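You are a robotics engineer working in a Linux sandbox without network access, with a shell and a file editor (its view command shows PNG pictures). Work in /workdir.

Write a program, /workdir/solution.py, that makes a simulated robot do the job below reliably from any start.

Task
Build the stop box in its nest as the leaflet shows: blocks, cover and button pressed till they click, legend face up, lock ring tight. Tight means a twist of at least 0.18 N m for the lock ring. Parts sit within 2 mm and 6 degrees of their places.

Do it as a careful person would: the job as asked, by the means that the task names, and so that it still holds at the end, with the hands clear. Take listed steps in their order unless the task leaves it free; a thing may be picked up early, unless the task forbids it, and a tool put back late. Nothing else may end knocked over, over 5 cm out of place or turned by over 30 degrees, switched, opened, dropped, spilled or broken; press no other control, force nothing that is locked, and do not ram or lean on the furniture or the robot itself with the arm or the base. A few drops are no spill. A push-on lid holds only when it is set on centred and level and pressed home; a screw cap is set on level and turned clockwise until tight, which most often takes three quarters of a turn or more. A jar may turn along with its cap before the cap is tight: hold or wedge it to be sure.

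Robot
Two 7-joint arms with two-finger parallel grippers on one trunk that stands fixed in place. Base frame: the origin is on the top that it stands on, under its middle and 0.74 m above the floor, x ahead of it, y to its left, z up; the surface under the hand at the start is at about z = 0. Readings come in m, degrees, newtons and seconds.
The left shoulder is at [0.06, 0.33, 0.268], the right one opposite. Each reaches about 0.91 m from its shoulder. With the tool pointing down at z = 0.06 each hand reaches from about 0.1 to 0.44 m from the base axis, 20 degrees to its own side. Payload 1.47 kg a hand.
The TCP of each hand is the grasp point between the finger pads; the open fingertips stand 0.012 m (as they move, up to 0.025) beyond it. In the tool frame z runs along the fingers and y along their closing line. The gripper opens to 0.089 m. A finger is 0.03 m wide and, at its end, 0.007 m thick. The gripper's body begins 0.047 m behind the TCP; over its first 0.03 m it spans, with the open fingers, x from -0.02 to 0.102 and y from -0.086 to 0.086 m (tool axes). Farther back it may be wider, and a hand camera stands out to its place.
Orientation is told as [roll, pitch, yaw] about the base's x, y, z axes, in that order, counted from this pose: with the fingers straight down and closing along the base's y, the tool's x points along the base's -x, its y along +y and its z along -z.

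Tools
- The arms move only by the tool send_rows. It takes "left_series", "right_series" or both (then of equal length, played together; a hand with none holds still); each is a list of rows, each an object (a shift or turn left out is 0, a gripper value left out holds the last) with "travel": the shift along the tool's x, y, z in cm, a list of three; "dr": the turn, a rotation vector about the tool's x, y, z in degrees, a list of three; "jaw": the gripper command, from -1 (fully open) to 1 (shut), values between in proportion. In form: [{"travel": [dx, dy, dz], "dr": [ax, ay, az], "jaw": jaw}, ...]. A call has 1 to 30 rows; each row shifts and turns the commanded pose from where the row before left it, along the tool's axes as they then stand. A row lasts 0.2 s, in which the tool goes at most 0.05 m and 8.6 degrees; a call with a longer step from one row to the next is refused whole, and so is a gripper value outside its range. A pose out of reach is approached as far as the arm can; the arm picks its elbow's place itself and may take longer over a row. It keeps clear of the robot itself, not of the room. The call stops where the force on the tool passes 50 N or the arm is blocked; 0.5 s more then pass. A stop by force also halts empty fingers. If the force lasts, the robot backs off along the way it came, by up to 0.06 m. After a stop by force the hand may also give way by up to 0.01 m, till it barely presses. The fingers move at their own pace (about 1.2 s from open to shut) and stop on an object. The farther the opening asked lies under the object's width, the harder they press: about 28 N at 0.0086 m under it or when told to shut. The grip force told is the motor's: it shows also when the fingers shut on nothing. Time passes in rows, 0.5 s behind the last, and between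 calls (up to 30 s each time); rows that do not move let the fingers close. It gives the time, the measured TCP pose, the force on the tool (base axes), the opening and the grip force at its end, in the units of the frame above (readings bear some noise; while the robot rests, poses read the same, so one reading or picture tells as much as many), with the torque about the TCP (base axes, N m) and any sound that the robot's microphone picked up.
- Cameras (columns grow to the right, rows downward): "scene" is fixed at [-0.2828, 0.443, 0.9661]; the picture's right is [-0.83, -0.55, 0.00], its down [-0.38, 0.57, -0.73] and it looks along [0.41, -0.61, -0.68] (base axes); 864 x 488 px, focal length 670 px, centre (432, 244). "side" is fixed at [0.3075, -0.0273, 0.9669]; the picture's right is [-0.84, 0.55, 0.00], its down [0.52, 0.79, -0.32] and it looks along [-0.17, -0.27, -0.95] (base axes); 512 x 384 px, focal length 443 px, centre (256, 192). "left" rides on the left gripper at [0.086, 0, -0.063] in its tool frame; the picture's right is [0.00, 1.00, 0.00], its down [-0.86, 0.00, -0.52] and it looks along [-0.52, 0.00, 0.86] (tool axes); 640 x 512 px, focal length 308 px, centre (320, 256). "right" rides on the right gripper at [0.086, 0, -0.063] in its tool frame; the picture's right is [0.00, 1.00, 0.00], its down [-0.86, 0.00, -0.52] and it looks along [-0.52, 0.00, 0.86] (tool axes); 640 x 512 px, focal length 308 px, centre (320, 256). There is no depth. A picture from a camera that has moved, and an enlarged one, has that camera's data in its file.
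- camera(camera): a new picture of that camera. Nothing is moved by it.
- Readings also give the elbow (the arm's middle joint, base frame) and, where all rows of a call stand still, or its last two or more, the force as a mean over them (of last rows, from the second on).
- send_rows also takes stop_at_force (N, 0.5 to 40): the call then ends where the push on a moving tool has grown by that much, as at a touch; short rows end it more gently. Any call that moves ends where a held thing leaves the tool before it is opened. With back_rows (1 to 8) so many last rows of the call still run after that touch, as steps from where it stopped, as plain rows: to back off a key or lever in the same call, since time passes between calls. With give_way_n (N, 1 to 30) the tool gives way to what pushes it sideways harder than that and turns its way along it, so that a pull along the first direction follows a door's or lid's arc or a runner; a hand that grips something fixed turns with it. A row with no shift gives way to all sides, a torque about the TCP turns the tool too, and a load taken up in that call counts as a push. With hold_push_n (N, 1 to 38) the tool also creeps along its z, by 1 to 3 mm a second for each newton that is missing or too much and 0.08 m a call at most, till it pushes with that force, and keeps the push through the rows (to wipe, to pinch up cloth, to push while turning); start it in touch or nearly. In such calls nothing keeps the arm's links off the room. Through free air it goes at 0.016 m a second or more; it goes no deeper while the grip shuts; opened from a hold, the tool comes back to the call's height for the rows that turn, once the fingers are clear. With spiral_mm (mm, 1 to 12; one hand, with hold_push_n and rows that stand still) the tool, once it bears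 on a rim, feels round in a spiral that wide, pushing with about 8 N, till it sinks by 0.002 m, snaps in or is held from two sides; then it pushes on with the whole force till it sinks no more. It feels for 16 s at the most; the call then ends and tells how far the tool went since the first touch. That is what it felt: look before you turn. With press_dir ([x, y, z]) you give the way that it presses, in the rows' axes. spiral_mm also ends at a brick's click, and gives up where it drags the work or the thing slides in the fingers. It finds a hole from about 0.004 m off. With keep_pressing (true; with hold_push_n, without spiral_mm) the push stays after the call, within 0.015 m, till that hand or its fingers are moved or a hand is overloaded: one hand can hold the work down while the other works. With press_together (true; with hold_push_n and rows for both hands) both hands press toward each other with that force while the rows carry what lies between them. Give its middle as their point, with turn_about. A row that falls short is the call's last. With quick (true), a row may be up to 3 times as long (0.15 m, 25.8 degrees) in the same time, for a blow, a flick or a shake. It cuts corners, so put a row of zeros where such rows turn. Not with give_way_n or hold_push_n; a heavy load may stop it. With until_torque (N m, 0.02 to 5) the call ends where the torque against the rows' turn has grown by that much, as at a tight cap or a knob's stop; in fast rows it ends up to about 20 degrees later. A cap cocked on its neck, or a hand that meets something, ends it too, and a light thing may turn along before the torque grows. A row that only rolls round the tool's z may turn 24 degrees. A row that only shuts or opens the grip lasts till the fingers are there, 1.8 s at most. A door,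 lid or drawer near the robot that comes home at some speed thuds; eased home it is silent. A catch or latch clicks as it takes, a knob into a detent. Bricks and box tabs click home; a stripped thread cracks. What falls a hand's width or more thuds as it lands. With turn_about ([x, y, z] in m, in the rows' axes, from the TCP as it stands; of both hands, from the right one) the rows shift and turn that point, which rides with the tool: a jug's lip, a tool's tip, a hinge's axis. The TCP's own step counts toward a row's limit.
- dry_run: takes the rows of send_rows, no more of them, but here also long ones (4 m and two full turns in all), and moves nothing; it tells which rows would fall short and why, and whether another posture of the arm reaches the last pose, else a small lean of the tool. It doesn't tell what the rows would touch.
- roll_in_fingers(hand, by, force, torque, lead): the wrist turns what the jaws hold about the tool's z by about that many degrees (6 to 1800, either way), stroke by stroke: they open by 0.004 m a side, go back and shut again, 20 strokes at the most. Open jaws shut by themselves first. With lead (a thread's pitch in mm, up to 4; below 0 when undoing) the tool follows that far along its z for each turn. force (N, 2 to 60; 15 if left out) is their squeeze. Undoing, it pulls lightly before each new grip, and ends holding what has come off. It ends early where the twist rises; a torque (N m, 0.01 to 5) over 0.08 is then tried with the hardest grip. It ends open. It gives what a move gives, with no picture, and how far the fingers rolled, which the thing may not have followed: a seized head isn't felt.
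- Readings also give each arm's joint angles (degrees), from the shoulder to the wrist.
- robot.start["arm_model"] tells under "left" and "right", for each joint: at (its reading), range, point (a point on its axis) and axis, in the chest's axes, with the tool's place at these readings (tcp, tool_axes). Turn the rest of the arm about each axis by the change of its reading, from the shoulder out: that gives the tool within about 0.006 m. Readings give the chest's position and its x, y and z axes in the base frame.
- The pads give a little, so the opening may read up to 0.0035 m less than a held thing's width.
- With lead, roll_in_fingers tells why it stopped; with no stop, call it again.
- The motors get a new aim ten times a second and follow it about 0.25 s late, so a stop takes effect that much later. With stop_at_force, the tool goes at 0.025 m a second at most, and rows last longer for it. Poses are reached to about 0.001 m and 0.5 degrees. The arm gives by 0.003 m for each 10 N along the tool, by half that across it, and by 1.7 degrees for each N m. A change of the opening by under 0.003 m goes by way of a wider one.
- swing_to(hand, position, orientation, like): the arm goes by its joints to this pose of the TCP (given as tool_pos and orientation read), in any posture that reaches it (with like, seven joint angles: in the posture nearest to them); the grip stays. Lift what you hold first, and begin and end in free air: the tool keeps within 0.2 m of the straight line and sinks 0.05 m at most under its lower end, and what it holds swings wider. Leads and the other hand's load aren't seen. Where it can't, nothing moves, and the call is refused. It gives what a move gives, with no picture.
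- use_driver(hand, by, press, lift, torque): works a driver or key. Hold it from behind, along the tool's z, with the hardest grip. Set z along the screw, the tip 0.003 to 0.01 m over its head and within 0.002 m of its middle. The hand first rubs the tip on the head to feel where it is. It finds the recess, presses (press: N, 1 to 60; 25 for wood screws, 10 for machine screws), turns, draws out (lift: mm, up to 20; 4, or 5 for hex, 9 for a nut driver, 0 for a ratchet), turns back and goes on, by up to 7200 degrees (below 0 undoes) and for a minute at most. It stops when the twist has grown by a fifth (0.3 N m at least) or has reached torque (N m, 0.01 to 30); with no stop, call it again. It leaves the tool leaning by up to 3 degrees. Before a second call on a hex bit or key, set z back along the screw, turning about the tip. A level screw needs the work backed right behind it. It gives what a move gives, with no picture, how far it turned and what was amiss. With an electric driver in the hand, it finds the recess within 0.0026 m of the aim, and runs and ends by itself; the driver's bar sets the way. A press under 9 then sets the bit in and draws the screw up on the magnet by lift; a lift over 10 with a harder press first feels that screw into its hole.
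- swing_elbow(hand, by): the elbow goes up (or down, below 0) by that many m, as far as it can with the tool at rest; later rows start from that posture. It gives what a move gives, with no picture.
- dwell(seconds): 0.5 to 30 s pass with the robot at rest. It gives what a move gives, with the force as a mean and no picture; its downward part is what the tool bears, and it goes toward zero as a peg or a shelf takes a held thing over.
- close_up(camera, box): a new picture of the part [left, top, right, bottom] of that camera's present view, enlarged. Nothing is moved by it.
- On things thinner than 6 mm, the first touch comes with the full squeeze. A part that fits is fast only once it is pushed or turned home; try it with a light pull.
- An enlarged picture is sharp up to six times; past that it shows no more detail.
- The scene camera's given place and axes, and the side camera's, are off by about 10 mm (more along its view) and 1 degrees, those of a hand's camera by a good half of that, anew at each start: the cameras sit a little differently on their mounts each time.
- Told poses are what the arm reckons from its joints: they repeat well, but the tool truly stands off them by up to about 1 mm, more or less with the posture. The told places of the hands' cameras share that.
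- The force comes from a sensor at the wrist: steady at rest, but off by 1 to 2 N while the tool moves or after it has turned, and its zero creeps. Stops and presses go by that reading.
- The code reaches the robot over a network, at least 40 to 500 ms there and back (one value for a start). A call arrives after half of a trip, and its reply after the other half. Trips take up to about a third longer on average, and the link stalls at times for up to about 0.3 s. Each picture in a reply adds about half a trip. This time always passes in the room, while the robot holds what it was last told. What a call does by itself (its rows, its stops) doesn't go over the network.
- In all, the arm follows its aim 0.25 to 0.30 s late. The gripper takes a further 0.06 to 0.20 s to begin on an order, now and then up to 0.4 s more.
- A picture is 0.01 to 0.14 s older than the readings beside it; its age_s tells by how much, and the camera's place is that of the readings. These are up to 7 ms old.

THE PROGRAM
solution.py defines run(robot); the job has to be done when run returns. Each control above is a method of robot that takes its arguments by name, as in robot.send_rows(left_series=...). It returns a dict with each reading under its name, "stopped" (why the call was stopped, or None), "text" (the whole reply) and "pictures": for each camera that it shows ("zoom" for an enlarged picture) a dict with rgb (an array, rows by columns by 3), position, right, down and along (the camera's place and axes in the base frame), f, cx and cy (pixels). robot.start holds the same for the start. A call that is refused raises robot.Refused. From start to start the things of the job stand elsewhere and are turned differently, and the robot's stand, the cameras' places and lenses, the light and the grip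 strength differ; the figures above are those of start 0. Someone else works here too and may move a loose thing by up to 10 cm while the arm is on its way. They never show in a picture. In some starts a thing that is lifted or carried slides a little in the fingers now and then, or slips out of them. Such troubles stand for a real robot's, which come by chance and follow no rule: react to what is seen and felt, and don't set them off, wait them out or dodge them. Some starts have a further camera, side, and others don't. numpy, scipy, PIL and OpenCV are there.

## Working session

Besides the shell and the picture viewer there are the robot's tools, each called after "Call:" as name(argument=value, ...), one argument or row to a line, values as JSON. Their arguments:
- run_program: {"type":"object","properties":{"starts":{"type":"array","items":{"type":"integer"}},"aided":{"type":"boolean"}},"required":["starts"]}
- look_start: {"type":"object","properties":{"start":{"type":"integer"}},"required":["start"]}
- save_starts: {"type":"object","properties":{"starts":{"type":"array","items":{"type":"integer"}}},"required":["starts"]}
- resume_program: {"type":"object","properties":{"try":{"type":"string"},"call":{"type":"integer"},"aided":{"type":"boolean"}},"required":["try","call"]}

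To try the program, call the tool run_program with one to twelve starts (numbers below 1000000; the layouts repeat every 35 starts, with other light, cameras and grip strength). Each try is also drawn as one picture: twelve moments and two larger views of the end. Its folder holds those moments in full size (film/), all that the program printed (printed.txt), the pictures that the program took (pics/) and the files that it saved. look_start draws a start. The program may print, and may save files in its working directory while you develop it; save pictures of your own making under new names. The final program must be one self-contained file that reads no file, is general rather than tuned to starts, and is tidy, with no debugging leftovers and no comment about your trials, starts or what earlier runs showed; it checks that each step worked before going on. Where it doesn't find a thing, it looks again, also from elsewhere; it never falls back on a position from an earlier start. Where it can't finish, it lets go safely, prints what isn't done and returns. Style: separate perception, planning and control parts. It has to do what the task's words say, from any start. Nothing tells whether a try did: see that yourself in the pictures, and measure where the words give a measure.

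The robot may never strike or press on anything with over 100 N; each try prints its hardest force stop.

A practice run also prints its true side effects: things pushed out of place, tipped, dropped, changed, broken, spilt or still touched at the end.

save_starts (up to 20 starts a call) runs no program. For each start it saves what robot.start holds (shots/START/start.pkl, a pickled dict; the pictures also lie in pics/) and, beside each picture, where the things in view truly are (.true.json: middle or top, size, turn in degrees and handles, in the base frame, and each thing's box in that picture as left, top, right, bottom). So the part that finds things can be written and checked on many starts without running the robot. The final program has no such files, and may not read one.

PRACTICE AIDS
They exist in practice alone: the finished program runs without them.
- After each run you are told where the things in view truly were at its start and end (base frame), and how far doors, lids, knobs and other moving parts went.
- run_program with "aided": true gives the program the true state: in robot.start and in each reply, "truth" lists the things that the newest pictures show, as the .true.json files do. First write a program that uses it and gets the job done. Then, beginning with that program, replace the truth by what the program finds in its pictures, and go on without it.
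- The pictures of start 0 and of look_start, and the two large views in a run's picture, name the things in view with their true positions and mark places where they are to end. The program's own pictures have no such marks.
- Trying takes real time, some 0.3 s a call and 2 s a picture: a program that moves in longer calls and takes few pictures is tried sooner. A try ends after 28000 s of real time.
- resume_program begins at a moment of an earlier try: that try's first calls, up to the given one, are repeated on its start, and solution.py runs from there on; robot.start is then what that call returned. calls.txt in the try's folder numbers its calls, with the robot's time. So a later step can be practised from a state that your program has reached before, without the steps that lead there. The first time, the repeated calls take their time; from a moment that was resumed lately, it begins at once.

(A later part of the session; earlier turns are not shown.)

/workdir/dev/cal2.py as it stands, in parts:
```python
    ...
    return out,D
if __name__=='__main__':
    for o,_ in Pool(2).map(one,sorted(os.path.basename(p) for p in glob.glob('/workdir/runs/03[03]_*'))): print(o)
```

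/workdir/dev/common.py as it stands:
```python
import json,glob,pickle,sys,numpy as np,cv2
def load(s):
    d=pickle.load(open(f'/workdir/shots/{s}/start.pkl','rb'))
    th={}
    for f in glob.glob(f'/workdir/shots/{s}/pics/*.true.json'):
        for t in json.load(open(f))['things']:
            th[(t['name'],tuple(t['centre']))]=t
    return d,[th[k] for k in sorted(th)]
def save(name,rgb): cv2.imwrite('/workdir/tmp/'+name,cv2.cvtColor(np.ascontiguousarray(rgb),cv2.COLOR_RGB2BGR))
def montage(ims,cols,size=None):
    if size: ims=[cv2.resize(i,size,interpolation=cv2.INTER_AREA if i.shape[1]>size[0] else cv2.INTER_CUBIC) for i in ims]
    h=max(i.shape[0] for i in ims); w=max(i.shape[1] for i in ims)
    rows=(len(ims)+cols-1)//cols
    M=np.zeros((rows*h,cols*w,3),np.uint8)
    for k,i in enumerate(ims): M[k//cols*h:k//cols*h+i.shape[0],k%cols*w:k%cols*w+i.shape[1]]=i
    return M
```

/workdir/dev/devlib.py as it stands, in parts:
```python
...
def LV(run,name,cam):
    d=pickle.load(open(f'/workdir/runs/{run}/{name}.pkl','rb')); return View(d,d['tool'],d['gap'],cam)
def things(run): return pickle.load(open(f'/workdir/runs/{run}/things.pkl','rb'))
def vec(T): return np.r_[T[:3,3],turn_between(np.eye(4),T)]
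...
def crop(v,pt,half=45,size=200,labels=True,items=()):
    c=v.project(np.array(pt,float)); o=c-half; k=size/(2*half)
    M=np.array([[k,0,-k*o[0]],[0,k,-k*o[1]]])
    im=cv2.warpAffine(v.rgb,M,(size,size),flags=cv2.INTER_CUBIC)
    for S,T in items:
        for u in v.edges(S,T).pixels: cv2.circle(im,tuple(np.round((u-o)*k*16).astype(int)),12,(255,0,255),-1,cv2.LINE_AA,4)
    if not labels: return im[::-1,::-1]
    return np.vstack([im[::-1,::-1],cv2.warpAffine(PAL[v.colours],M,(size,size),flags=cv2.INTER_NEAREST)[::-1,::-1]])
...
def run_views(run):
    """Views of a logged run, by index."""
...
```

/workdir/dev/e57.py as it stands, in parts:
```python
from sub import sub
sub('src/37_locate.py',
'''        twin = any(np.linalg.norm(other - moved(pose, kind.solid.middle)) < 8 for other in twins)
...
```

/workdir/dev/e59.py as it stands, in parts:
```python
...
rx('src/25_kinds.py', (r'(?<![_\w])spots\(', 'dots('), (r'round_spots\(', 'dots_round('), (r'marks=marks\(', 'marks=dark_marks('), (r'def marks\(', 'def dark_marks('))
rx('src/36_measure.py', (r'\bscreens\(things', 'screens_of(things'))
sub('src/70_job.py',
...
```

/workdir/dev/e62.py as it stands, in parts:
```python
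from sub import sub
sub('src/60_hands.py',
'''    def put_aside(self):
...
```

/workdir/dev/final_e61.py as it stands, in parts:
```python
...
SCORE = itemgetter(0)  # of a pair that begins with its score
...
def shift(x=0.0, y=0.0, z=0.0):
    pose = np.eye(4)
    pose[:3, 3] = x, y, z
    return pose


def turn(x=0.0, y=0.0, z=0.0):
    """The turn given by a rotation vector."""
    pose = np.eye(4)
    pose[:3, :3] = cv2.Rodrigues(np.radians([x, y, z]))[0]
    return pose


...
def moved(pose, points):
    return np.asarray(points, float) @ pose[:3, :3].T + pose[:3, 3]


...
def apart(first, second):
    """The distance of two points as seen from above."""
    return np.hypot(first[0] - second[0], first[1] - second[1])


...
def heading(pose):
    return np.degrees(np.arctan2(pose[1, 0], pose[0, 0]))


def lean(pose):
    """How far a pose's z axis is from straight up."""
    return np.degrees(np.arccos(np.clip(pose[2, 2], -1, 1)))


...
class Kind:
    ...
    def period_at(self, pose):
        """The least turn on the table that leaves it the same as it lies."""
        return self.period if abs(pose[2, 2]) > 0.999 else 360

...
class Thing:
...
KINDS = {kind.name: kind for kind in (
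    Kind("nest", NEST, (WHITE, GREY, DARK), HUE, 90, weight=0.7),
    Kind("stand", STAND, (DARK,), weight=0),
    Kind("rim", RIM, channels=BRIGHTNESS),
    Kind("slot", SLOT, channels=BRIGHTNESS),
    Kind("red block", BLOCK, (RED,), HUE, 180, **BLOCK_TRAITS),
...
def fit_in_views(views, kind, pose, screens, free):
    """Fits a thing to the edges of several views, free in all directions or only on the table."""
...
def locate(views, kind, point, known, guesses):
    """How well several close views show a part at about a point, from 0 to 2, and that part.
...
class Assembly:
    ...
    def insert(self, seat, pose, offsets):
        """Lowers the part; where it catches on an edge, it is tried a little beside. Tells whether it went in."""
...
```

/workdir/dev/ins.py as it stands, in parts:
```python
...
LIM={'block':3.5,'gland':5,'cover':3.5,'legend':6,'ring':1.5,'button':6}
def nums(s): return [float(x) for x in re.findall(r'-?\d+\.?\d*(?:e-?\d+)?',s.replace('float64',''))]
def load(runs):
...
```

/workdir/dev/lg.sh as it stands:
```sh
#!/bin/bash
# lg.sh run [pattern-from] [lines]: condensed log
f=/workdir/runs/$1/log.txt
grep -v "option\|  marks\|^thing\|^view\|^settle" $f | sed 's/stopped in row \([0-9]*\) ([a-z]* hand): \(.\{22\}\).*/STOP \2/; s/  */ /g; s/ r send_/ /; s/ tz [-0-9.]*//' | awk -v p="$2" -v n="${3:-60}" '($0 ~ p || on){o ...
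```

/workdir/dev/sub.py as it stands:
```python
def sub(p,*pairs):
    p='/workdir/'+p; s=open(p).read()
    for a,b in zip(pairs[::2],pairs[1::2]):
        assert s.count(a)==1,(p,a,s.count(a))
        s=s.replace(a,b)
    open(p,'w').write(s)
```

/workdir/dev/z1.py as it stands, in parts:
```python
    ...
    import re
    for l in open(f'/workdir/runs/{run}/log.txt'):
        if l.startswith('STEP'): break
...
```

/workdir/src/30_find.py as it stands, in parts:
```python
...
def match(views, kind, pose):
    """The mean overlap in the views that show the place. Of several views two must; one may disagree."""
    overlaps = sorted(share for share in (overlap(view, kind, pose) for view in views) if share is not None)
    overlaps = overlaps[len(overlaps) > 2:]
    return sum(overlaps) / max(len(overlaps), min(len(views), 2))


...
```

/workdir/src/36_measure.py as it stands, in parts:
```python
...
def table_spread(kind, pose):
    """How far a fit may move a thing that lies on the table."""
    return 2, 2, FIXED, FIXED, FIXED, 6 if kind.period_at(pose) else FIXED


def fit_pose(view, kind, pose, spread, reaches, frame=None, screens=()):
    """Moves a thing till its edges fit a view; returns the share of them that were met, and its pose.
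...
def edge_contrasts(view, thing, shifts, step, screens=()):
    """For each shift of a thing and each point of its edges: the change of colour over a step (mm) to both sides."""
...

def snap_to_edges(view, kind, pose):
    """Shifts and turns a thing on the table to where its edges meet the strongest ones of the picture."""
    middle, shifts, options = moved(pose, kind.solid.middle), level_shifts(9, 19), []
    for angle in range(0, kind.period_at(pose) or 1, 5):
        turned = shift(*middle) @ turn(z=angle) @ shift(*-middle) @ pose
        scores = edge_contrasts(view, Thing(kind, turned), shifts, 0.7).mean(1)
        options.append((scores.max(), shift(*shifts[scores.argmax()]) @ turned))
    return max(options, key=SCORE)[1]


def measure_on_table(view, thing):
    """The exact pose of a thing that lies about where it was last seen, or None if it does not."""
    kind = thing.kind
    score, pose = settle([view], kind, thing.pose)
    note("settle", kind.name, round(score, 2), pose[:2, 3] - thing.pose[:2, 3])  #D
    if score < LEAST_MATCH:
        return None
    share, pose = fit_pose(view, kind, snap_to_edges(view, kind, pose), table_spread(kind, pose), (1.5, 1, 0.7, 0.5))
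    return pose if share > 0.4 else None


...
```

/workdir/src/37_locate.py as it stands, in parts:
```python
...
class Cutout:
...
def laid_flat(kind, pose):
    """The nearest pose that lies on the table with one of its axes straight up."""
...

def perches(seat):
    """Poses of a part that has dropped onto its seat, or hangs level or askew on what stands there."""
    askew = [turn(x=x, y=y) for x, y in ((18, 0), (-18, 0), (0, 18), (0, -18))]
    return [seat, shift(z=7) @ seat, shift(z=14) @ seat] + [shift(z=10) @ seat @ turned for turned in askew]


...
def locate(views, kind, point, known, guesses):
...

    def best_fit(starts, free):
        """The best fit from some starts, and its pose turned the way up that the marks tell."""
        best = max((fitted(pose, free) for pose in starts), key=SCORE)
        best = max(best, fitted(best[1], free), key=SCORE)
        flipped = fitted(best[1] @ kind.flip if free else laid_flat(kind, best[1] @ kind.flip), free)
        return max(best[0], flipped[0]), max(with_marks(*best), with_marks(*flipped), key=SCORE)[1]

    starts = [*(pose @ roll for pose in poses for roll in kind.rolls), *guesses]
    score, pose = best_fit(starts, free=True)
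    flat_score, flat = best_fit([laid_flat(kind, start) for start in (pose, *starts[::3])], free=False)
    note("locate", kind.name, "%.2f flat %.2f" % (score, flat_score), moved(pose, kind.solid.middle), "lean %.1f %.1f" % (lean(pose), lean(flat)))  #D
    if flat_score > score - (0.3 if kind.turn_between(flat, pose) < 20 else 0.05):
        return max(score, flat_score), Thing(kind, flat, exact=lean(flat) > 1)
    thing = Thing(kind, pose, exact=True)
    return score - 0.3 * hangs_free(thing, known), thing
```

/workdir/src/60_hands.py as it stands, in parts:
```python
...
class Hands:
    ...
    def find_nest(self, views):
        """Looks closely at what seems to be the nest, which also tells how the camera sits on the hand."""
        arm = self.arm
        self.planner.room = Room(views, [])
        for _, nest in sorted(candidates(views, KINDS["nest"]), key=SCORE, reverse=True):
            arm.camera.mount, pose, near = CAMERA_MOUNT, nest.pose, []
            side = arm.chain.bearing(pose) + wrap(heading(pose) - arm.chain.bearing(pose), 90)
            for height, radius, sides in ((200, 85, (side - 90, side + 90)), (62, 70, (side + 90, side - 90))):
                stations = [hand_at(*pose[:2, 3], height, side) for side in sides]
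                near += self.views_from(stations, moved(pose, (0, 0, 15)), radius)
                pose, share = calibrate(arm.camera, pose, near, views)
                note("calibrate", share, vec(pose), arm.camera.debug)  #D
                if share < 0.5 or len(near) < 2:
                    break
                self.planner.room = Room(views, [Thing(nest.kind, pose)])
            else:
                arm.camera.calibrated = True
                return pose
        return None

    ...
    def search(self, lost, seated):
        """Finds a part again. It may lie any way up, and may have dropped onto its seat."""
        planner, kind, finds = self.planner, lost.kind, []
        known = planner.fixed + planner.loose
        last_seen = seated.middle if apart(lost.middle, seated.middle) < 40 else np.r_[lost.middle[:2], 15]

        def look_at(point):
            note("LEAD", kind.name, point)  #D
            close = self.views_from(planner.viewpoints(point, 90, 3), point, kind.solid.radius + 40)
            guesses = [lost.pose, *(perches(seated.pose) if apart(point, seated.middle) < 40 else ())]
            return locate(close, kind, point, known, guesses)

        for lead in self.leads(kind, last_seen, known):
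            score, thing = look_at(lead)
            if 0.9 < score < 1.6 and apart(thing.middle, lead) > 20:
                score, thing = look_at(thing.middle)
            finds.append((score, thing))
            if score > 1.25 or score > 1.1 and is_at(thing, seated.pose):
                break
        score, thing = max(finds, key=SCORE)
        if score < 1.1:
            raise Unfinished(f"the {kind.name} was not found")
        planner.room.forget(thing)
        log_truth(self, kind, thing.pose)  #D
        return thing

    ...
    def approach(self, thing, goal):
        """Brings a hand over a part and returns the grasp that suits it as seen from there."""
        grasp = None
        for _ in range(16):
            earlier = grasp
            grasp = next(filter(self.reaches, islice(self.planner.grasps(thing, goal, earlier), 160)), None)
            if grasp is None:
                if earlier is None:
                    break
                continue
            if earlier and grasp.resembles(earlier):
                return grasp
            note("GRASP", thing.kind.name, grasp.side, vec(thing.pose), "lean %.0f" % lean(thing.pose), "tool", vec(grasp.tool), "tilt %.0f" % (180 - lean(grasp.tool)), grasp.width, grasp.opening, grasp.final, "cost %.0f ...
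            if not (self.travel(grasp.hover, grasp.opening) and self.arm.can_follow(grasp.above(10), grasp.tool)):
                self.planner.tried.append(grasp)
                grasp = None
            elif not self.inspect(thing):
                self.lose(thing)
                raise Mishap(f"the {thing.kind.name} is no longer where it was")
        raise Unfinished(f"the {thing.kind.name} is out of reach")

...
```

```bash
cd /workdir; sed -n 120,230p src/20_view.py; cat > /tmp/v263.py <<'E'
import sys; sys.path.insert(0,'/workdir/dev')
from devlib import *
import devlib
V,get=run_views('070_start263')
kind=KINDS['gland']
vs=[get(i) for i in (29,30,31)]
sc,th=locate(vs,kind,np.array([185.6,-186.2,13.1]),[Thing(KINDS['nest'],shift(335,-310,0))],[np.eye(4)])
print(sc,vec(th.pose))
best=[]
for yaw in (10,16,22):
  for dx in (-4,0,4):
    for dy in (-4,0,4):
      for roll in (90,-90):
        P=turn(z=yaw)@turn(x=roll); m=moved(P,kind.solid.middle); P=shift(*np.array([192+dx,-186+dy,13])-m)@P
        s,p=fit_in_views(vs,kind,P,[],True); best.append((s,p))
s,p=max(best,key=SCORE); print(s,moved(p,kind.solid.middle),lean(p),heading(p),moved(p,kind.solid.corners)[:,2].min())
print(sorted([round(b[0],2) for b in best]))
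ims=[np.vstack([crop(v,(190,-186,13),half=130,size=400,labels=False,items=[(kind.solid,q)]) for q in (th.pose,p)]) for v in vs]
cv2.imwrite('/workdir/tmp/v263.png',np.hstack(ims)[...,::-1])
E
cd dev; python3 /tmp/v263.py
```

```text
        seen = self.inside(pixels)
        for screen, place, give in [(self.fingers, self.tool, 0), *((*screen, 0.02) for screen in screens)]:
            back = inverse(place)
            seen &= ~screen.crossed(moved(back, world + give * (eye - world)), moved(back, eye))[0]
        step = self.project(moved(pose, points + 0.1 * along)) - pixels
        normals = step[:, ::-1] * (1, -1) / (np.linalg.norm(step, axis=1, keepdims=True) + 1e-9)
        away = self.project(moved(pose, points + 0.1 * outward)) - pixels
        normals *= np.where((normals * away).sum(1) < 0, -1, 1)[:, None]
        return Edges(points[seen], pixels[seen], normals[seen], outline[seen], seen.mean() if len(seen) else 0)


@dataclass
class Edges:
    points: np.ndarray
    pixels: np.ndarray
    normals: np.ndarray
    outline: np.ndarray
    share_seen: float


def grown(mask, pixels):
    return cv2.distanceTransform((~mask).view(np.uint8), cv2.DIST_L2, 3) <= pixels


def closed(mask, pixels):
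    return ~grown(~grown(mask, pixels), pixels)


def sample(image, pixels):
    flat = pixels.reshape(len(pixels), -1, 2).astype(np.float32)
    values = cv2.remap(image, flat[..., 0], flat[..., 1], cv2.INTER_LINEAR, borderMode=cv2.BORDER_REPLICATE)
    return values.reshape(pixels.shape[:-1] + image.shape[2:])


def edge_strengths(view, edges, offsets, channels):
    """The change of colour across each edge, at these offsets along its normal."""
    steps = np.r_[offsets[0] - 1, offsets[0] - 0.5, offsets, offsets[-1] + 0.5, offsets[-1] + 1]
    across = edges.normals[:, None, None] * steps[:, None, None]
    beside = edges.normals[:, None, None, ::-1] * (1, -1) * np.array([-2.0, 0, 2])[:, None]
    profile = sample(view.smooth, edges.pixels[:, None, None] + across + beside).mean(2) @ channels.T
    return np.linalg.norm(profile[:, 4:] - profile[:, :-4], axis=2)


def find_edges(view, edges, reach, channels):
    """The offset of the clearest edge within reach pixels of each expected one, and whether there is one."""
    offsets = np.arange(-np.ceil(reach) - 1, np.ceil(reach) + 1.1, 0.5)
    strength = edge_strengths(view, edges, offsets, channels)
    peak = (strength[:, 1:-1] >= strength[:, :-2]) & (strength[:, 1:-1] >= strength[:, 2:])
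    best = (peak * strength[:, 1:-1] * np.exp(-(offsets[1:-1] / (reach + 1)) ** 2)).argmax(1)
    rows = np.arange(len(best))
    before, top, after = (strength[rows, best + i] for i in range(3))
    fraction = np.clip(0.5 * (before - after) / (before - 2 * top + after - 1e-9), -0.5, 0.5)
    return offsets[best + 1] + 0.5 * fraction, peak[rows, best] & (top > 4)


@dataclass
class Sight:
    """A solid in a view; place gives its pose in the camera's frame from the unknowns of a fit."""
    view: View
    solid: Solid
    place: object
    channels: np.ndarray
    screens: tuple = ()
    slack: float = 0.12


def fit_edges(sights, spread, reaches, start=None):
    """Finds the unknowns that lay the solids' edges on those of the pictures.

    spread is how far each unknown is expected from zero, reaches how far (mm) edges are sought in each
    round. Returns the unknowns and, for each sight, the share of its edges that were met.
    """
    spread = np.asarray(spread, float)
    unknowns = np.zeros(len(spread)) if start is None else np.array(start, float)

    def measure(sight, reach):
        pose = sight.view.pose @ sight.place(unknowns)
        edges = sight.view.edges(sight.solid, pose, sight.screens)
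        if len(edges.points) < 8:
            return None
        scale = sight.view.scale(moved(pose, sight.solid.middle))
        offsets, found = find_edges(sight.view, edges, reach * scale, sight.channels)
        return sight, edges, offsets, found, scale

    for reach in reaches:
        slopes, misses = [np.zeros((0, len(spread)))], [np.zeros(0)]
        for sight, edges, offsets, found, scale in filter(None, (measure(sight, reach) for sight in sights)):
            tolerance = max(reach * scale / 3, sight.slack * scale, 0.5)
            nudged = [sight.view.pixels(moved(sight.place(unknowns + nudge), edges.points)) - edges.pixels
                      for nudge in 0.01 * np.eye(len(spread))]
            slopes.append((nudged * edges.normals).sum(2).T[found] / 0.01 / tolerance)
            misses.append(offsets[found] / tolerance)
        slopes, misses, step = np.vstack(slopes), np.concatenate(misses), np.zeros(len(spread))
        for _ in range(15):
            weighted = slopes.T * 0.25 / (1 + (misses - slopes @ step) ** 2)
            step = np.linalg.solve(weighted @ slopes + np.diag(spread ** -2.0),
                                   weighted @ misses - unknowns / spread ** 2)
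        unknowns = unknowns + step
    shares = []
    for sight in sights:
        target = measure(sight, 0.6)
        shares.append(np.mean(target[3] & (np.abs(target[2]) < 0.35 * target[4] + 0.5)) if target else 0.0)
    return unknowns, shares


1.0350836364073406 [ 184.53 -176.79    4.7    86.58  -56.19   86.58]
0.8749582916249583 [ 191.93 -185.44   12.97] 90.00547782688403 15.96462845404358 0.5551578998235929
[np.float64(0.29), np.float64(0.3), np.float64(0.3), np.float64(0.3), np.float64(0.33), np.float64(0.33), np.float64(0.34), np.float64(0.34), np.float64(0.35), np.float64(0.36), np.float64(0.37), np.float64(0.37), np.float64(0.38), np.float64(0.38), np.float64(0.39), np.float64(0.39), np.float64(0.39), np.float64(0.42), np.float64(0.43), np.float64(0.43), np.float64(0.44), np.float64(0.44), np.float64(0.46), np.float64(0.46), np.float64(0.47), np.float64(0.47), np.float64(0.47), np.float64(0.47), np.float64(0.47), np.float64(0.48), np.float64(0.49), np.float64(0.51), np.float64(0.53), np.float64(0.54), np.float64(0.56), np.float64(0.56), np.float64(0.57), np.float64(0.57), np.float64(0.57), np.float64(0.57), np.float64(0.57), np.float64(0.57), np.float64(0.86), np.float64(0.86), np.float64(0.86), np.float64(0.86), np.float64(0.86), np.float64(0.86), np.float64(0.86), np.float64(0.87), np.float64(0.87), np.float64(0.87), np.float64(0.87), np.float64(0.87)]
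```

View /workdir/tmp/v263.png

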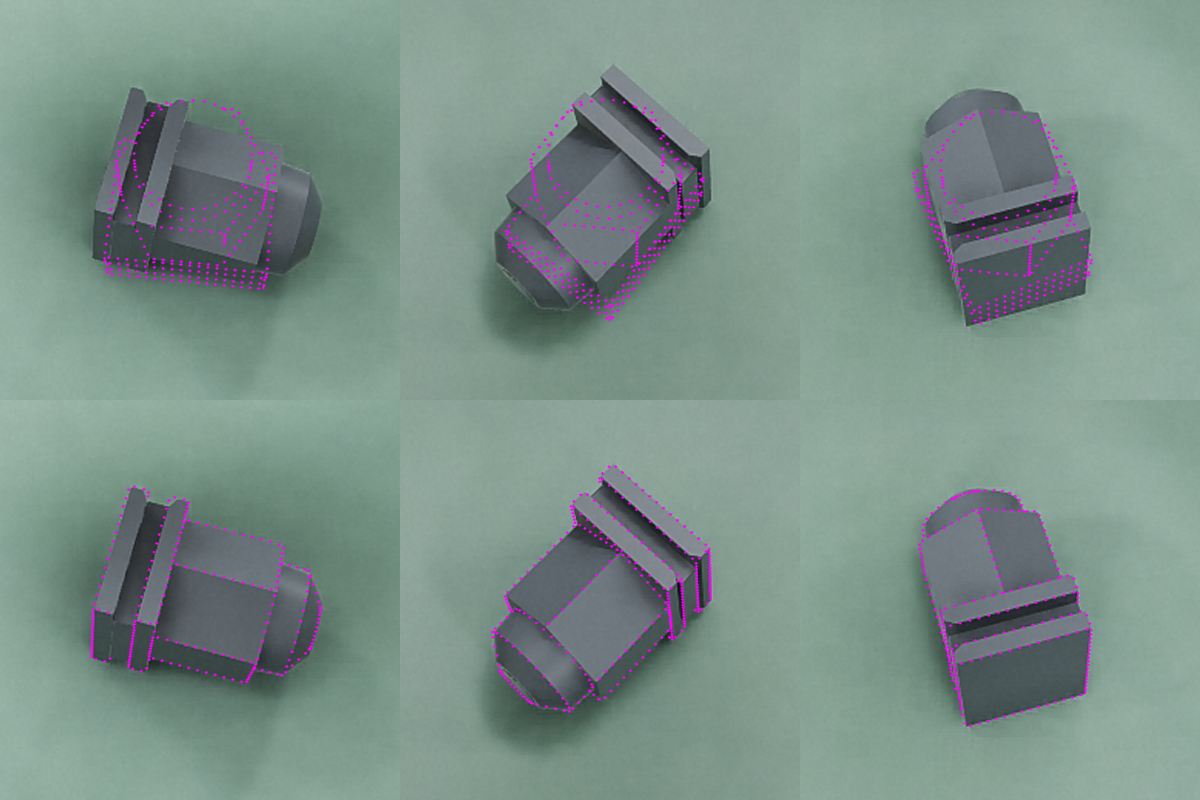

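```bash
cd /workdir/dev; cat > e63.py <<'E'
from sub import sub
sub('src/36_measure.py',
'''def snap_to_edges(view, kind, pose):
    """Shifts and turns a thing on the table to where its edges meet the strongest ones of the picture."""
''','''def snap_to_edges(views, kind, pose, step=5):
    """Shifts and turns a thing on the table to where its edges meet the strongest ones of the pictures."""
''',
'''    for angle in range(0, kind.period_at(pose) or 1, 5):
''','''    for angle in range(0, kind.period_at(pose) or 1, step):
''',
'''        scores = edge_contrasts(view, Thing(kind, turned), shifts, 0.7).mean(1)
''','''        scores = sum(edge_contrasts(view, Thing(kind, turned), shifts, 0.7).mean(1) for view in views)
''',
'''    share, pose = fit_pose(view, kind, snap_to_edges(view, kind, pose), table_spread(kind, pose), (1.5, 1, 0.7, 0.5))
''','''    share, pose = fit_pose(view, kind, snap_to_edges([view], kind, pose), table_spread(kind, pose), (1.5, 1, 0.7, 0.5))
''')
sub('src/37_locate.py',
'''def perches(seat):
''','''def resting_poses(views, kind, point):
    """For each side that a part may lie on, the pose on the table near a point that suits the edges best."""
    for side in (np.eye(4), turn(x=90), turn(y=90), turn(y=-90)):
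        yield snap_to_edges(views, kind, laid_flat(kind, shift(*point) @ side @ shift(*-kind.solid.middle)), 10)


def perches(seat):
''',
'''    starts = [*(pose @ roll for pose in poses for roll in kind.rolls), *guesses]
    score, pose = best_fit(starts, free=True)
    flat_score, flat = best_fit([laid_flat(kind, start) for start in (pose, *starts[::3])], free=False)
''','''    starts = [*(pose @ roll for pose in poses for roll in kind.rolls), *guesses]
    resting = list(resting_poses(views, kind, moved(poses[0], kind.solid.middle)))
    score, pose = best_fit(starts + resting, free=True)
    flat_score, flat = best_fit([laid_flat(kind, start) for start in (pose, *starts[::3], *resting)], free=False)
''')
sub('src/60_hands.py',
'''            score, thing = look_at(lead)
            if 0.9 < score < 1.6 and apart(thing.middle, lead) > 20:
                score, thing = look_at(thing.middle)
''','''            score, thing = look_at(lead)
            if 0.9 < score < 1.6 and apart(thing.middle, lead) > 20:
                score, thing = look_at(thing.middle)
''')
E
PYTHONPATH=.:$PYTHONPATH python3 e63.py; cat > /tmp/v263.py <<'E'
import sys,time; sys.path.insert(0,'/workdir/dev')
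from devlib import *
import devlib
V,get=run_views('070_start263')
kind=KINDS['gland']
for idx,pt in (((26,27,28),(240.7,-143.85,15)),((29,30,31),(185.6,-186.2,13.1)),((34,35,36),(191.8,-186.4,19))):
    vs=[get(i) for i in idx]
    t=time.time()
    sc,th=locate(vs,kind,np.array(pt),[Thing(KINDS['nest'],shift(335,-310,0))],[np.eye(4)])
    print(sc,th.middle,lean(th.pose),heading(th.pose),time.time()-t)
    t=time.time(); list(resting_poses(vs,kind,th.middle)); print(time.time()-t)
E
python3 /tmp/v263.py; cd ..; cat runs/06[0-9]_*/log.txt runs/070_*/log.txt | grep "^locate" | awk '{k=$2; if($3=="block"){s=$4;f=$6}else{s=$3;f=$5}; m=(s>f?s:f); b=int(m*10); c[k" "b]++} END{for(x in c)print x,c[x]}' | sort -k1,1 -k2,2n | awk '{printf "%s:%s=%s  ", $1,$2,$3} END{print ""}'
```

```text
1.7251550709489392 [ 192.43 -185.13   13.1 ] 90.0002217708184 16.818233852845943 7.611431360244751
2.4141385555267334
1.684352229565909 [ 192.6  -185.25   13.1 ] 89.99981362878448 16.072524512616564 7.930172920227051
2.3590922355651855
1.6997647990599107 [ 192.63 -185.12   13.1 ] 89.99977423844963 16.053609730319693 7.8907310962677
2.5320065021514893
button:0=1  button:2=1  button:17=3  button:18=2  button:19=3  cover:18=2  gland:0=1  gland:1=2  gland:3=2  gland:4=2  gland:5=1  gland:6=4  gland:7=8  gland:8=4  gland:9=1  gland:10=4  gland:11=4  gland:13=1  gland:14=1  gland:15=2  gland:16=6  gland:17=5  green:0=1  green:5=1  green:13=1  green:14=2  green:15=2  green:16=3  green:17=7  green:18=3  legend:12=1  red:0=2  red:1=1  red:3=1  red:4=1  red:5=1  red:15=5  red:16=4  red:17=14  red:18=32  red:19=4  ring:1=7  ring:2=4  ring:3=5  ring:4=2  ring:5=4  ring:6=2  ring:7=9  ring:8=6  ring:9=3  ring:10=5  ring:11=12  ring:12=2  ring:13=1  ring:14=3  ring:15=2  ring:16=13  ring:17=2  
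```

```bash
cd /workdir; ls dev | tr '\n' ' '; for f in runs/06[0-9]_*/log.txt runs/070_*/log.txt; do grep "^locate" $f | awk -v f=$f '{if($3=="block"){s=$4;g=$6}else{s=$3;g=$5}; m=(s>g?s:g); if(m>0.98&&m<1.45) print f, $0}'; done | cut -c6-140
```

```text
P0.pkl P1.pkl build.sh bundle.pkl c1.py c2.py c3.py c4.py c5.py c6.py c7.py c8.py c9.py cal1.py cal2.py common.py d2.py devlib.py dims.py drops.py e1.py e10.py e11.py e12.py e2.py e3.py e4.py e40.py e41.py e42.py e43.py e44.py e45.py e46.py e47.py e48.py e49.py e5.py e50.py e51.py e52.py e53.py e54.py e55.py e56.py e57.py e58.py e59.py e6.py e60.py e61.py e62.py e63.py e7.py e8.py e9.py exp_common.py f1.py f2.py f3.py final_e61.py fingers.pkl fit0.py g1.py g2.py g3.py g4.py h1.py h2.py ins.py k1.py k2.py kin.py l1.py lay.py lg.sh lib0.py lint.py log.py m1.py m2.py m3.py m4.py m5.py m6.py mnt.py mnt2.py mv.py p1.py p2.py p3.py q.py r1.py r2.py rs.sh show.py sub.py summ.py sumup.sh sv.py t_button.py t_drop.py t_fault.py t_flip.py t_oracle.py t_resume.py t_third.py v1.py y1.py y2.py y3.py y4.py y5.py z1.py z2.py z3.py z4.py 061_start226/log.txt locate ring 1.16 flat 0.03 [ 283.24 -114.11   78.07] lean 0.3 90.0
061_start227/log.txt locate green block 1.42 flat 1.20 [ 332.9  -365.24   32.18] lean 2.2 180.0
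061_start227/log.txt locate ring 1.15 flat 0.15 [ 334.6  -364.87   76.76] lean 53.0 0.0
061_start227/log.txt locate ring 1.17 flat 0.08 [ 335.92 -361.65   71.18] lean 52.4 90.0
061_start227/log.txt locate ring 1.11 flat 0.15 [ 334.46 -365.37   76.8 ] lean 54.9 0.0
061_start227/log.txt locate ring 1.20 flat 0.05 [ 334.   -365.45   76.07] lean 47.5 90.0
061_start227/log.txt locate ring 1.13 flat 0.13 [ 334.75 -365.47   76.89] lean 50.7 0.0
061_start227/log.txt locate ring 1.11 flat 0.11 [ 331.33 -366.16   81.51] lean 53.9 0.0
061_start227/log.txt locate ring 1.13 flat 0.15 [ 334.95 -366.14   77.06] lean 46.0 90.0
061_start227/log.txt locate ring 1.07 flat 0.47 [ 495.63 -474.82   43.03] lean 74.3 90.0
061_start227/log.txt locate ring 1.00 flat 0.77 [ 509.16 -325.83   34.25] lean 75.2 90.0
061_start227/log.txt locate ring 1.10 flat 0.15 [30.86 -0.81 33.99] lean 42.1 0.0
061_start230/log.txt locate gland 1.20 flat 1.41 [229.13 -46.67  13.28] lean 92.4 90.0
061_start230/log.txt locate gland 1.25 flat 1.39 [228.55 -46.52  12.11] lean 88.7 90.0
061_start230/log.txt locate ring 1.09 flat 0.90 [293.85 -87.62  15.67] lean 3.0 0.0
061_start232/log.txt locate ring 1.19 flat 0.11 [ 334.74 -363.48   76.93] lean 49.0 0.0
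061_start232/log.txt locate ring 1.12 flat 0.08 [ 334.38 -363.67   80.74] lean 67.8 90.0
061_start232/log.txt locate ring 1.17 flat 0.13 [ 334.63 -363.59   76.73] lean 53.1 0.0
061_start232/log.txt locate ring 1.27 flat 0.08 [ 334.76 -365.44   72.65] lean 40.8 90.0
061_start232/log.txt locate ring 1.17 flat 0.10 [ 335.75 -363.52   79.22] lean 45.3 0.0
061_start232/log.txt locate ring 1.07 flat 0.56 [ 520.42 -427.13   41.99] lean 75.5 90.0
061_start232/log.txt locate ring 1.02 flat 0.15 [30.27 -0.4  34.36] lean 39.4 0.0
061_start233/log.txt locate ring 1.36 flat 0.15 [ 333.59 -364.55   79.55] lean 0.1 0.0
061_start234/log.txt locate green block 1.39 flat 1.36 [ 271.75 -511.08   20.63] lean 0.9 0.0
068_start242/log.txt locate gland 1.15 flat 1.13 [ 228.23 -239.05   20.07] lean 63.7 0.0
069_start249/log.txt locate gland 1.13 flat 1.06 [ 422.82 -243.86   13.87] lean 88.8 90.0
070_start261/log.txt locate legend 1.26 flat 0.40 [ 282.34 -115.67   63.15] lean 1.1 180.0
070_start263/log.txt locate gland 1.05 flat 1.13 [ 185.76 -186.9    15.74] lean 87.6 90.0
070_start263/log.txt locate gland 1.01 flat 1.04 [ 188.54 -186.48   19.54] lean 54.7 90.0
070_start263/log.txt locate gland 1.06 flat 1.08 [ 189.2  -186.8    22.14] lean 55.0 90.0
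070_start263/log.txt locate gland 1.08 flat 0.45 [ 336.15 -227.6    36.77] lean 80.5 90.0
070_start263/log.txt locate gland 1.01 flat 0.58 [ 555.4  -458.56   34.26] lean 57.1 90.0
070_start267/log.txt locate gland 1.11 flat 1.08 [ 179.5  -545.74   16.36] lean 73.2 90.0
```

```bash
cd /workdir/dev; cat > t_loc.py <<'E'
import sys,time,re; sys.path.insert(0,'/workdir/dev')
from devlib import *
import devlib
def cases(run):
    L=open(f'/workdir/runs/{run}/log.txt').read().split('\n'); idx=[]; nest=None; things=[]; fresh=True
    num=lambda s:[float(x) for x in re.findall(r'-?\d+\.?\d*',s)]
    for l in L:
        if l.startswith('calibrate'): nest=num(l[l.index('['):l.index(']')])
        if l.startswith('LEAD'): idx=[]; pt=num(l[l.index('['):])
        if l.startswith('view'): idx.append(int(l.split()[1]))
        if l.startswith('locate'):
            name=re.match(r'locate ([a-z ]+?) -?\d',l).group(1); n=num(l)
            yield name,idx[:3],pt,nest,max(n[0],n[1]),n[2:5],n[5:]
if __name__=='__main__':
  lo,hi=float(sys.argv[1]),float(sys.argv[2])
  for run in sorted(os.path.basename(p) for pat in sys.argv[3:] for p in glob.glob('/workdir/runs/'+pat)):
    get=None
    for name,idx,pt,nest,old,at,ln in cases(run):
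        if not lo<old<hi or apart(np.array(at),np.array(nest))<60: continue
        if get is None: V,get=run_views(run)
        t=time.time()
        sc,th=locate([get(i) for i in idx],KINDS[name],np.array(pt),[Thing(KINDS['nest'],shift(*nest[:3])@turn(z=nest[3]))],[np.eye(4)])
        print(run,name,'old %.2f'%old,at,ln,'new %.2f'%sc,th.middle,'lean %.0f'%lean(th.pose),'%.0fs'%(time.time()-t),flush=True)
E
(OMP_NUM_THREADS=1 python3 t_loc.py 0.95 1.62 '06[0-4]_*' > /tmp/a.txt 2>&1 &  OMP_NUM_THREADS=1 python3 t_loc.py 0.95 1.62 '06[5-9]_*' '070_*' > /tmp/b.txt 2>&1; wait); cat /tmp/a.txt /tmp/b.txt
```

```text
061_start223 ring old 1.60 [316.18, -90.33, 6.85] [6.8, 0.0] new 1.03 [359.74 -59.06   5.  ] lean 0 3s
061_start227 green block old 1.55 [225.52, -128.08, 22.67] [0.2, 0.0] new 1.55 [ 225.61 -128.11   22.  ] lean 0 3s
061_start227 ring old 1.07 [495.63, -474.82, 43.03] [74.3, 90.0] new 0.77 [ 495.63 -474.82   43.03] lean 74 3s
061_start227 ring old 1.00 [509.16, -325.83, 34.25] [75.2, 90.0] new 1.00 [ 510.02 -326.28   16.1 ] lean 90 3s
061_start227 ring old 1.10 [30.86, -0.81, 33.99] [42.1, 0.0] new 0.80 [30.86 -0.81 33.99] lean 42 2s
061_start230 gland old 1.41 [229.13, -46.67, 13.28] [92.4, 90.0] new 1.65 [228.66 -46.53  13.1 ] lean 90 8s
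061_start230 gland old 1.39 [228.55, -46.52, 12.11] [88.7, 90.0] new 1.67 [228.59 -46.56  13.1 ] lean 90 8s
061_start230 ring old 1.61 [307.06, -192.46, 4.64] [0.6, 0.0] new 1.61 [ 307.16 -192.5     5.  ] lean 0 3s
061_start230 ring old 1.59 [232.58, -100.55, 5.07] [179.5, 180.0] new 1.59 [ 232.55 -100.51    5.  ] lean 0 3s
061_start230 ring old 1.09 [293.85, -87.62, 15.67] [3.0, 0.0] new 1.27 [293.83 -87.95   6.6 ] lean 0 2s
061_start232 ring old 1.07 [520.42, -427.13, 41.99] [75.5, 90.0] new 0.77 [ 520.42 -427.13   41.99] lean 76 3s
061_start232 ring old 0.96 [505.07, -279.73, 34.4] [74.4, 90.0] new 0.66 [ 505.07 -279.73   34.4 ] lean 74 3s
061_start232 ring old 1.02 [30.27, -0.4, 34.36] [39.4, 0.0] new 0.72 [30.27 -0.4  34.36] lean 39 2s
061_start232 ring old 0.98 [280.15, 102.4, 0.7] [46.6, 0.0] new 0.98 [279.34 100.74   5.  ] lean 0 3s
061_start233 red block old 1.60 [292.8, -533.21, 21.41] [1.1, 0.0] new 1.60 [ 293.13 -533.28   22.  ] lean 0 3s
061_start233 red block old 1.59 [240.37, -32.48, 22.17] [0.2, 0.0] new 1.59 [240.37 -32.48  22.  ] lean 0 3s
061_start233 green block old 1.57 [386.4, 63.43, 22.01] [1.3, 0.0] new 1.57 [386.24  63.09  22.  ] lean 0 3s
061_start234 green block old 1.39 [271.75, -511.08, 20.63] [0.9, 0.0] new 1.39 [ 272.55 -511.34   22.  ] lean 0 2s
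061_start234 red block old 1.59 [256.08, -142.36, 21.19] [0.6, 0.0] new 1.59 [ 256.01 -142.2    22.  ] lean 0 2s
061_start234 gland old 1.51 [258.36, -185.71, 9.27] [0.5, 0.0] new 1.51 [ 258.76 -185.74   10.35] lean 0 7s
061_start234 gland old 1.57 [258.77, -186.19, 9.65] [0.3, 0.0] new 1.57 [ 258.64 -186.14   10.35] lean 0 8s
061_start234 ring old 1.51 [348.49, -185.95, 4.77] [0.8, 0.0] new 1.51 [ 348.54 -186.02    5.  ] lean 0 3s
061_start234 ring old 1.45 [348.74, -186.32, 3.85] [1.3, 0.0] new 1.45 [ 348.92 -186.96    5.  ] lean 0 3s
061_start234 ring old 1.47 [255.31, -125.41, 15.12] [89.8, 90.0] new 1.47 [ 255.42 -125.69   16.1 ] lean 90 3s
061_start234 ring old 1.61 [208.0, -127.87, 4.22] [0.2, 0.0] new 1.61 [ 207.84 -127.79    5.  ] lean 0 3s
068_start242 gland old 1.15 [228.23, -239.05, 20.07] [63.7, 0.0] new 1.80 [ 226.52 -244.07   10.35] lean 0 7s
068_start242 gland old 1.60 [227.61, -245.16, 13.17] [66.6, 0.0] new 1.61 [ 226.57 -244.59   10.35] lean 0 8s
069_start249 gland old 1.13 [422.82, -243.86, 13.87] [88.8, 90.0] new 1.65 [ 426.06 -239.24   10.35] lean 180 8s
069_start249 gland old 1.60 [425.64, -238.97, 10.51] [177.7, 180.0] new 1.60 [ 425.72 -238.92   10.35] lean 180 9s
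069_start249 gland old 1.61 [240.3, -143.82, 17.32] [88.9, 90.0] new 1.61 [ 240.52 -144.14   16.95] lean 90 8s
070_start263 gland old 1.13 [185.76, -186.9, 15.74] [87.6, 90.0] new 1.73 [ 192.43 -185.13   13.1 ] lean 90 8s
070_start263 gland old 1.04 [188.54, -186.48, 19.54] [54.7, 90.0] new 1.68 [ 192.6  -185.25   13.1 ] lean 90 8s
070_start263 gland old 1.08 [189.2, -186.8, 22.14] [55.0, 90.0] new 1.70 [ 192.63 -185.12   13.1 ] lean 90 8s
070_start263 gland old 1.08 [336.15, -227.6, 36.77] [80.5, 90.0] new 0.63 [ 335.5  -227.95   39.29] lean 90 7s
070_start263 gland old 1.01 [555.4, -458.56, 34.26] [57.1, 90.0] new 0.71 [ 555.4  -458.56   34.26] lean 57 8s
070_start267 gland old 1.11 [179.5, -545.74, 16.36] [73.2, 90.0] new 1.75 [ 182.03 -547.29   10.35] lean 0 7s
070_start269 red block old 1.56 [537.05, -194.08, 5.74] [90.2, 90.0] new 1.56 [ 536.99 -194.18    6.05] lean 90 2s
070_start269 red block old 1.60 [536.93, -194.13, 6.38] [90.2, 90.0] new 1.60 [ 536.99 -194.38    6.05] lean 90 2s
070_start269 red block old 1.54 [537.09, -194.26, 6.06] [90.5, 90.0] new 1.54 [ 537.12 -194.23    6.05] lean 90 3s
070_start269 red block old 1.57 [536.74, -194.67, 6.86] [86.0, 90.0] new 1.57 [ 536.87 -194.12    6.05] lean 90 3s
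```

```bash
cd /workdir; dev/lg.sh 070_start269 "^STEP" 400 | grep -n "GRASP\|MISHAP\|STOP\|refused\|SLIP\|STEP\|PUT\|NO " | cut -c1-175 | head -70
```

```text
1:STEP red block
2:GRASP red block right [ 379.72 -134.73 0. 45. ] lean 0 tool [ 384.67 -129.78 54.36 45. ] tilt 0 34 49 True cost -12
25: 79.3  26 [ 332. -356.5 64.7 -89.8] F [-0.2 0. -0.7] gap 34.0 25.0 J [-20 1 168 84] heard: snap STOP the force on the tool 
30:STEP green block
31:GRASP green block right [ 170.95 -112.74 0. 39. ] lean 0 tool [ 176.39 -108.33 54.36 39. ] tilt 0 34 49 True cost -16
52: 112.0  26 [ 332.5 -372.2 64.4 -89.9] F [ 0.2 0. -0.6] gap 34.0 25.2 J [-19 1 167 81] heard: snap STOP the force on the tool 
57:STEP red block
58:GRASP red block right [226.06 -77.73 0. 51. ] lean 0 tool [230.46 -72.29 54.36 51. ] tilt 0 34 49 True cost -16
74:SLIPPED red block
75:MISHAP the red block slipped out of the fingers
95:GRASP red block right [ 423.97 -418.94 17.1 85.62] lean 90 tool [ 427.27 -419.2 46.01 -4.38] tilt 30 12 28 False cost 56
106:refused 2 [ 234.27 -111.52 330. -80. ] [ 76.45 8.09 0. 107.95 -29.91 130.37 151.89]
107:refused 1 [ 673.18 -266.22 330. -62.27] [ 18.35 5.55 0. 114.5 -85.34 48.11 121.86]
108:refused 0 [ 620.28 -411.68 330. -11.23] [ -7.74 -8.32 0. 127.8 -32.7 19.37 33.73]
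109:refused 2 [ 234.27 -111.52 260. -80. ] [ 75.65 12.48 0. 113.74 -27.25 121.09 157.14]
110:refused 1 [ 660.33 -265.55 260. -60.63] [ 17.64 8.37 -0. 119.32 -88.39 44.97 130.12]
111:refused 0 [ 597.39 -413.8 260. -15.3 ] [ -9.61 -6.39 -0. 134.73 -39.53 14.67 42.96]
112:refused 2 [202.27 -63.52 260. -80. ] [ 80.42 19.78 0. 103.28 -23.08 125.62 159.79]
113:refused 1 [ 679.81 -225. 260. -67.53] [ 22.3 13.69 0. 114.61 -93.32 49.5 137.08]
114:refused 0 [ 611.72 -404.56 260. -11.06] [ -8.2 -3.92 0. 131.73 -51.22 15.75 52.3 ]
115:refused 2 [202.27 -63.52 260. -80. ] [ 80.42 19.78 0. 103.28 -23.08 125.62 159.79]
119:SLIPPED red block
120:MISHAP the red block slipped out of the fingers
135:GRASP red block right [ 536.95 -207.03 6.05 135.57] lean 90 tool [ 513.8 -166.67 28.47 -50.85] tilt 62 34 54 False cost 221
142: 254.3  1 [ 513.8 -166.3 27.7 -51. ] F [ 0.1 -0.2 0.2] gap 23.6 0.0 J [ 34 -4 121 152] STOP the held thing left th
145:MISHAP the fingers did not get hold of the red block
158:GRASP red block right [ 536.55 -216.32 6.05 -78.74] lean 90 tool [ 528.76 -170.44 28.47 -71.06] tilt 62 34 54 False cost 271
164: 298.5  18 [ 528.1 -170.1 31.7 -71.2] F [-1.7 -0.2 -0.2] gap 53.6 0.0 J [ 43 -3 104 148] STOP the force on the tool 
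166:MISHAP the fingers did not get hold of the red block
184:GRASP red block left [ 536.56 -216.18 6.05 -28.93] lean 90 tool [ 528.82 -170.29 28.47 -71.12] tilt 62 34 54 False cost 299
191: 353.2 l send_ 19 [ 527.9 -170.3 39.8 -71.1] F [-0.7 0.1 0.1] gap 54.0 0.1 J [ 43 0 102 -150] STOP the force on the tool 
193:MISHAP the fingers did not get hold of the red block
208:GRASP red block right [ 536.59 -216.37 6.05 -90.24] lean 90 tool [ 528.79 -170.5 28.47 -71.04] tilt 62 34 54 False cost 319
215: 410.0  19 [ 528.3 -170.6 36.3 -71.2] F [-1.6 -0.1 0.2] gap 53.6 0.0 J [ 42 -4 104 147] STOP the force on the tool 
217:MISHAP the fingers did not get hold of the red block
235:GRASP red block left [ 536.67 -216.22 6.05 149.12] lean 90 tool [ 532.65 -195.75 27.51 -161.18] tilt 31 43 63 False cost 339
243:MISHAP the fingers did not get hold of the red block
264:GRASP red block left [ 536.61 -216.33 6.05 65.63] lean 90 tool [ 528.75 -170.47 28.47 -70.96] tilt 62 34 54 False cost 346
273:MISHAP the fingers did not get hold of the red block
288:GRASP red block right [ 536.47 -216.12 6.05 -91.43] lean 90 tool [ 534.38 -186.87 25.91 -71.05] tilt 62 34 54 False cost 365
295: 573.6  18 [ 532.6 -182.9 39.2 -71. ] F [-2.3 -1.2 1.3] gap 53.6 0.1 J [ 41 -4 106 147] STOP the force on the tool 
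297:MISHAP the fingers did not get hold of the red block
310:GRASP red block right [ 536.55 -216.14 6.05 -68.4 ] lean 90 tool [ 524.32 -193.92 26.11 178.98] tilt 15 43 59 False cost 367
326: 635.7  8 [ 243.7 -137.6 35.6 60.1] F [-0.1 0.1 0.8] gap 44.0 27.4 J [-14 3 170 -15] STOP the force on the tool 
328:PUT ASIDE [ 221.17 -132.56 12.5 60.47] lean 90 False
342:GRASP red block right [ 221.47 -132.43 6.05 18.35] lean 90 tool [ 243.37 -145.7 26.94 -31.21] tilt 15 34 50 False cost 14
354:refused 2 [ 236.33 -123.21 150. -80. ] [ 73.93 22.01 -0. 120.44 -25.77 106. 163.82]
359: 688.2  8 [ 236.3 -123.1 26.9 -79.8] F [0. 0.1 0.2] gap 34.0 26.3 J [ 40 1 117 170] STOP the force on the tool 
361:PUT ASIDE [ 239.74 -142.77 -0.12 -79.99] lean 3 False
375:GRASP red block right [ 239.05 -143.26 -0. -80.3 ] lean 0 tool [ 237.87 -136.36 54.36 99.7 ] tilt 0 34 49 True cost -15
396: 741.5  25 [ 332.6 -388.1 67.3 -89.7] F [-0.1 0.3 -1. ] gap 34.0 25.4 J [-19 1 167 77] heard: snap STOP the force on the tool 
```

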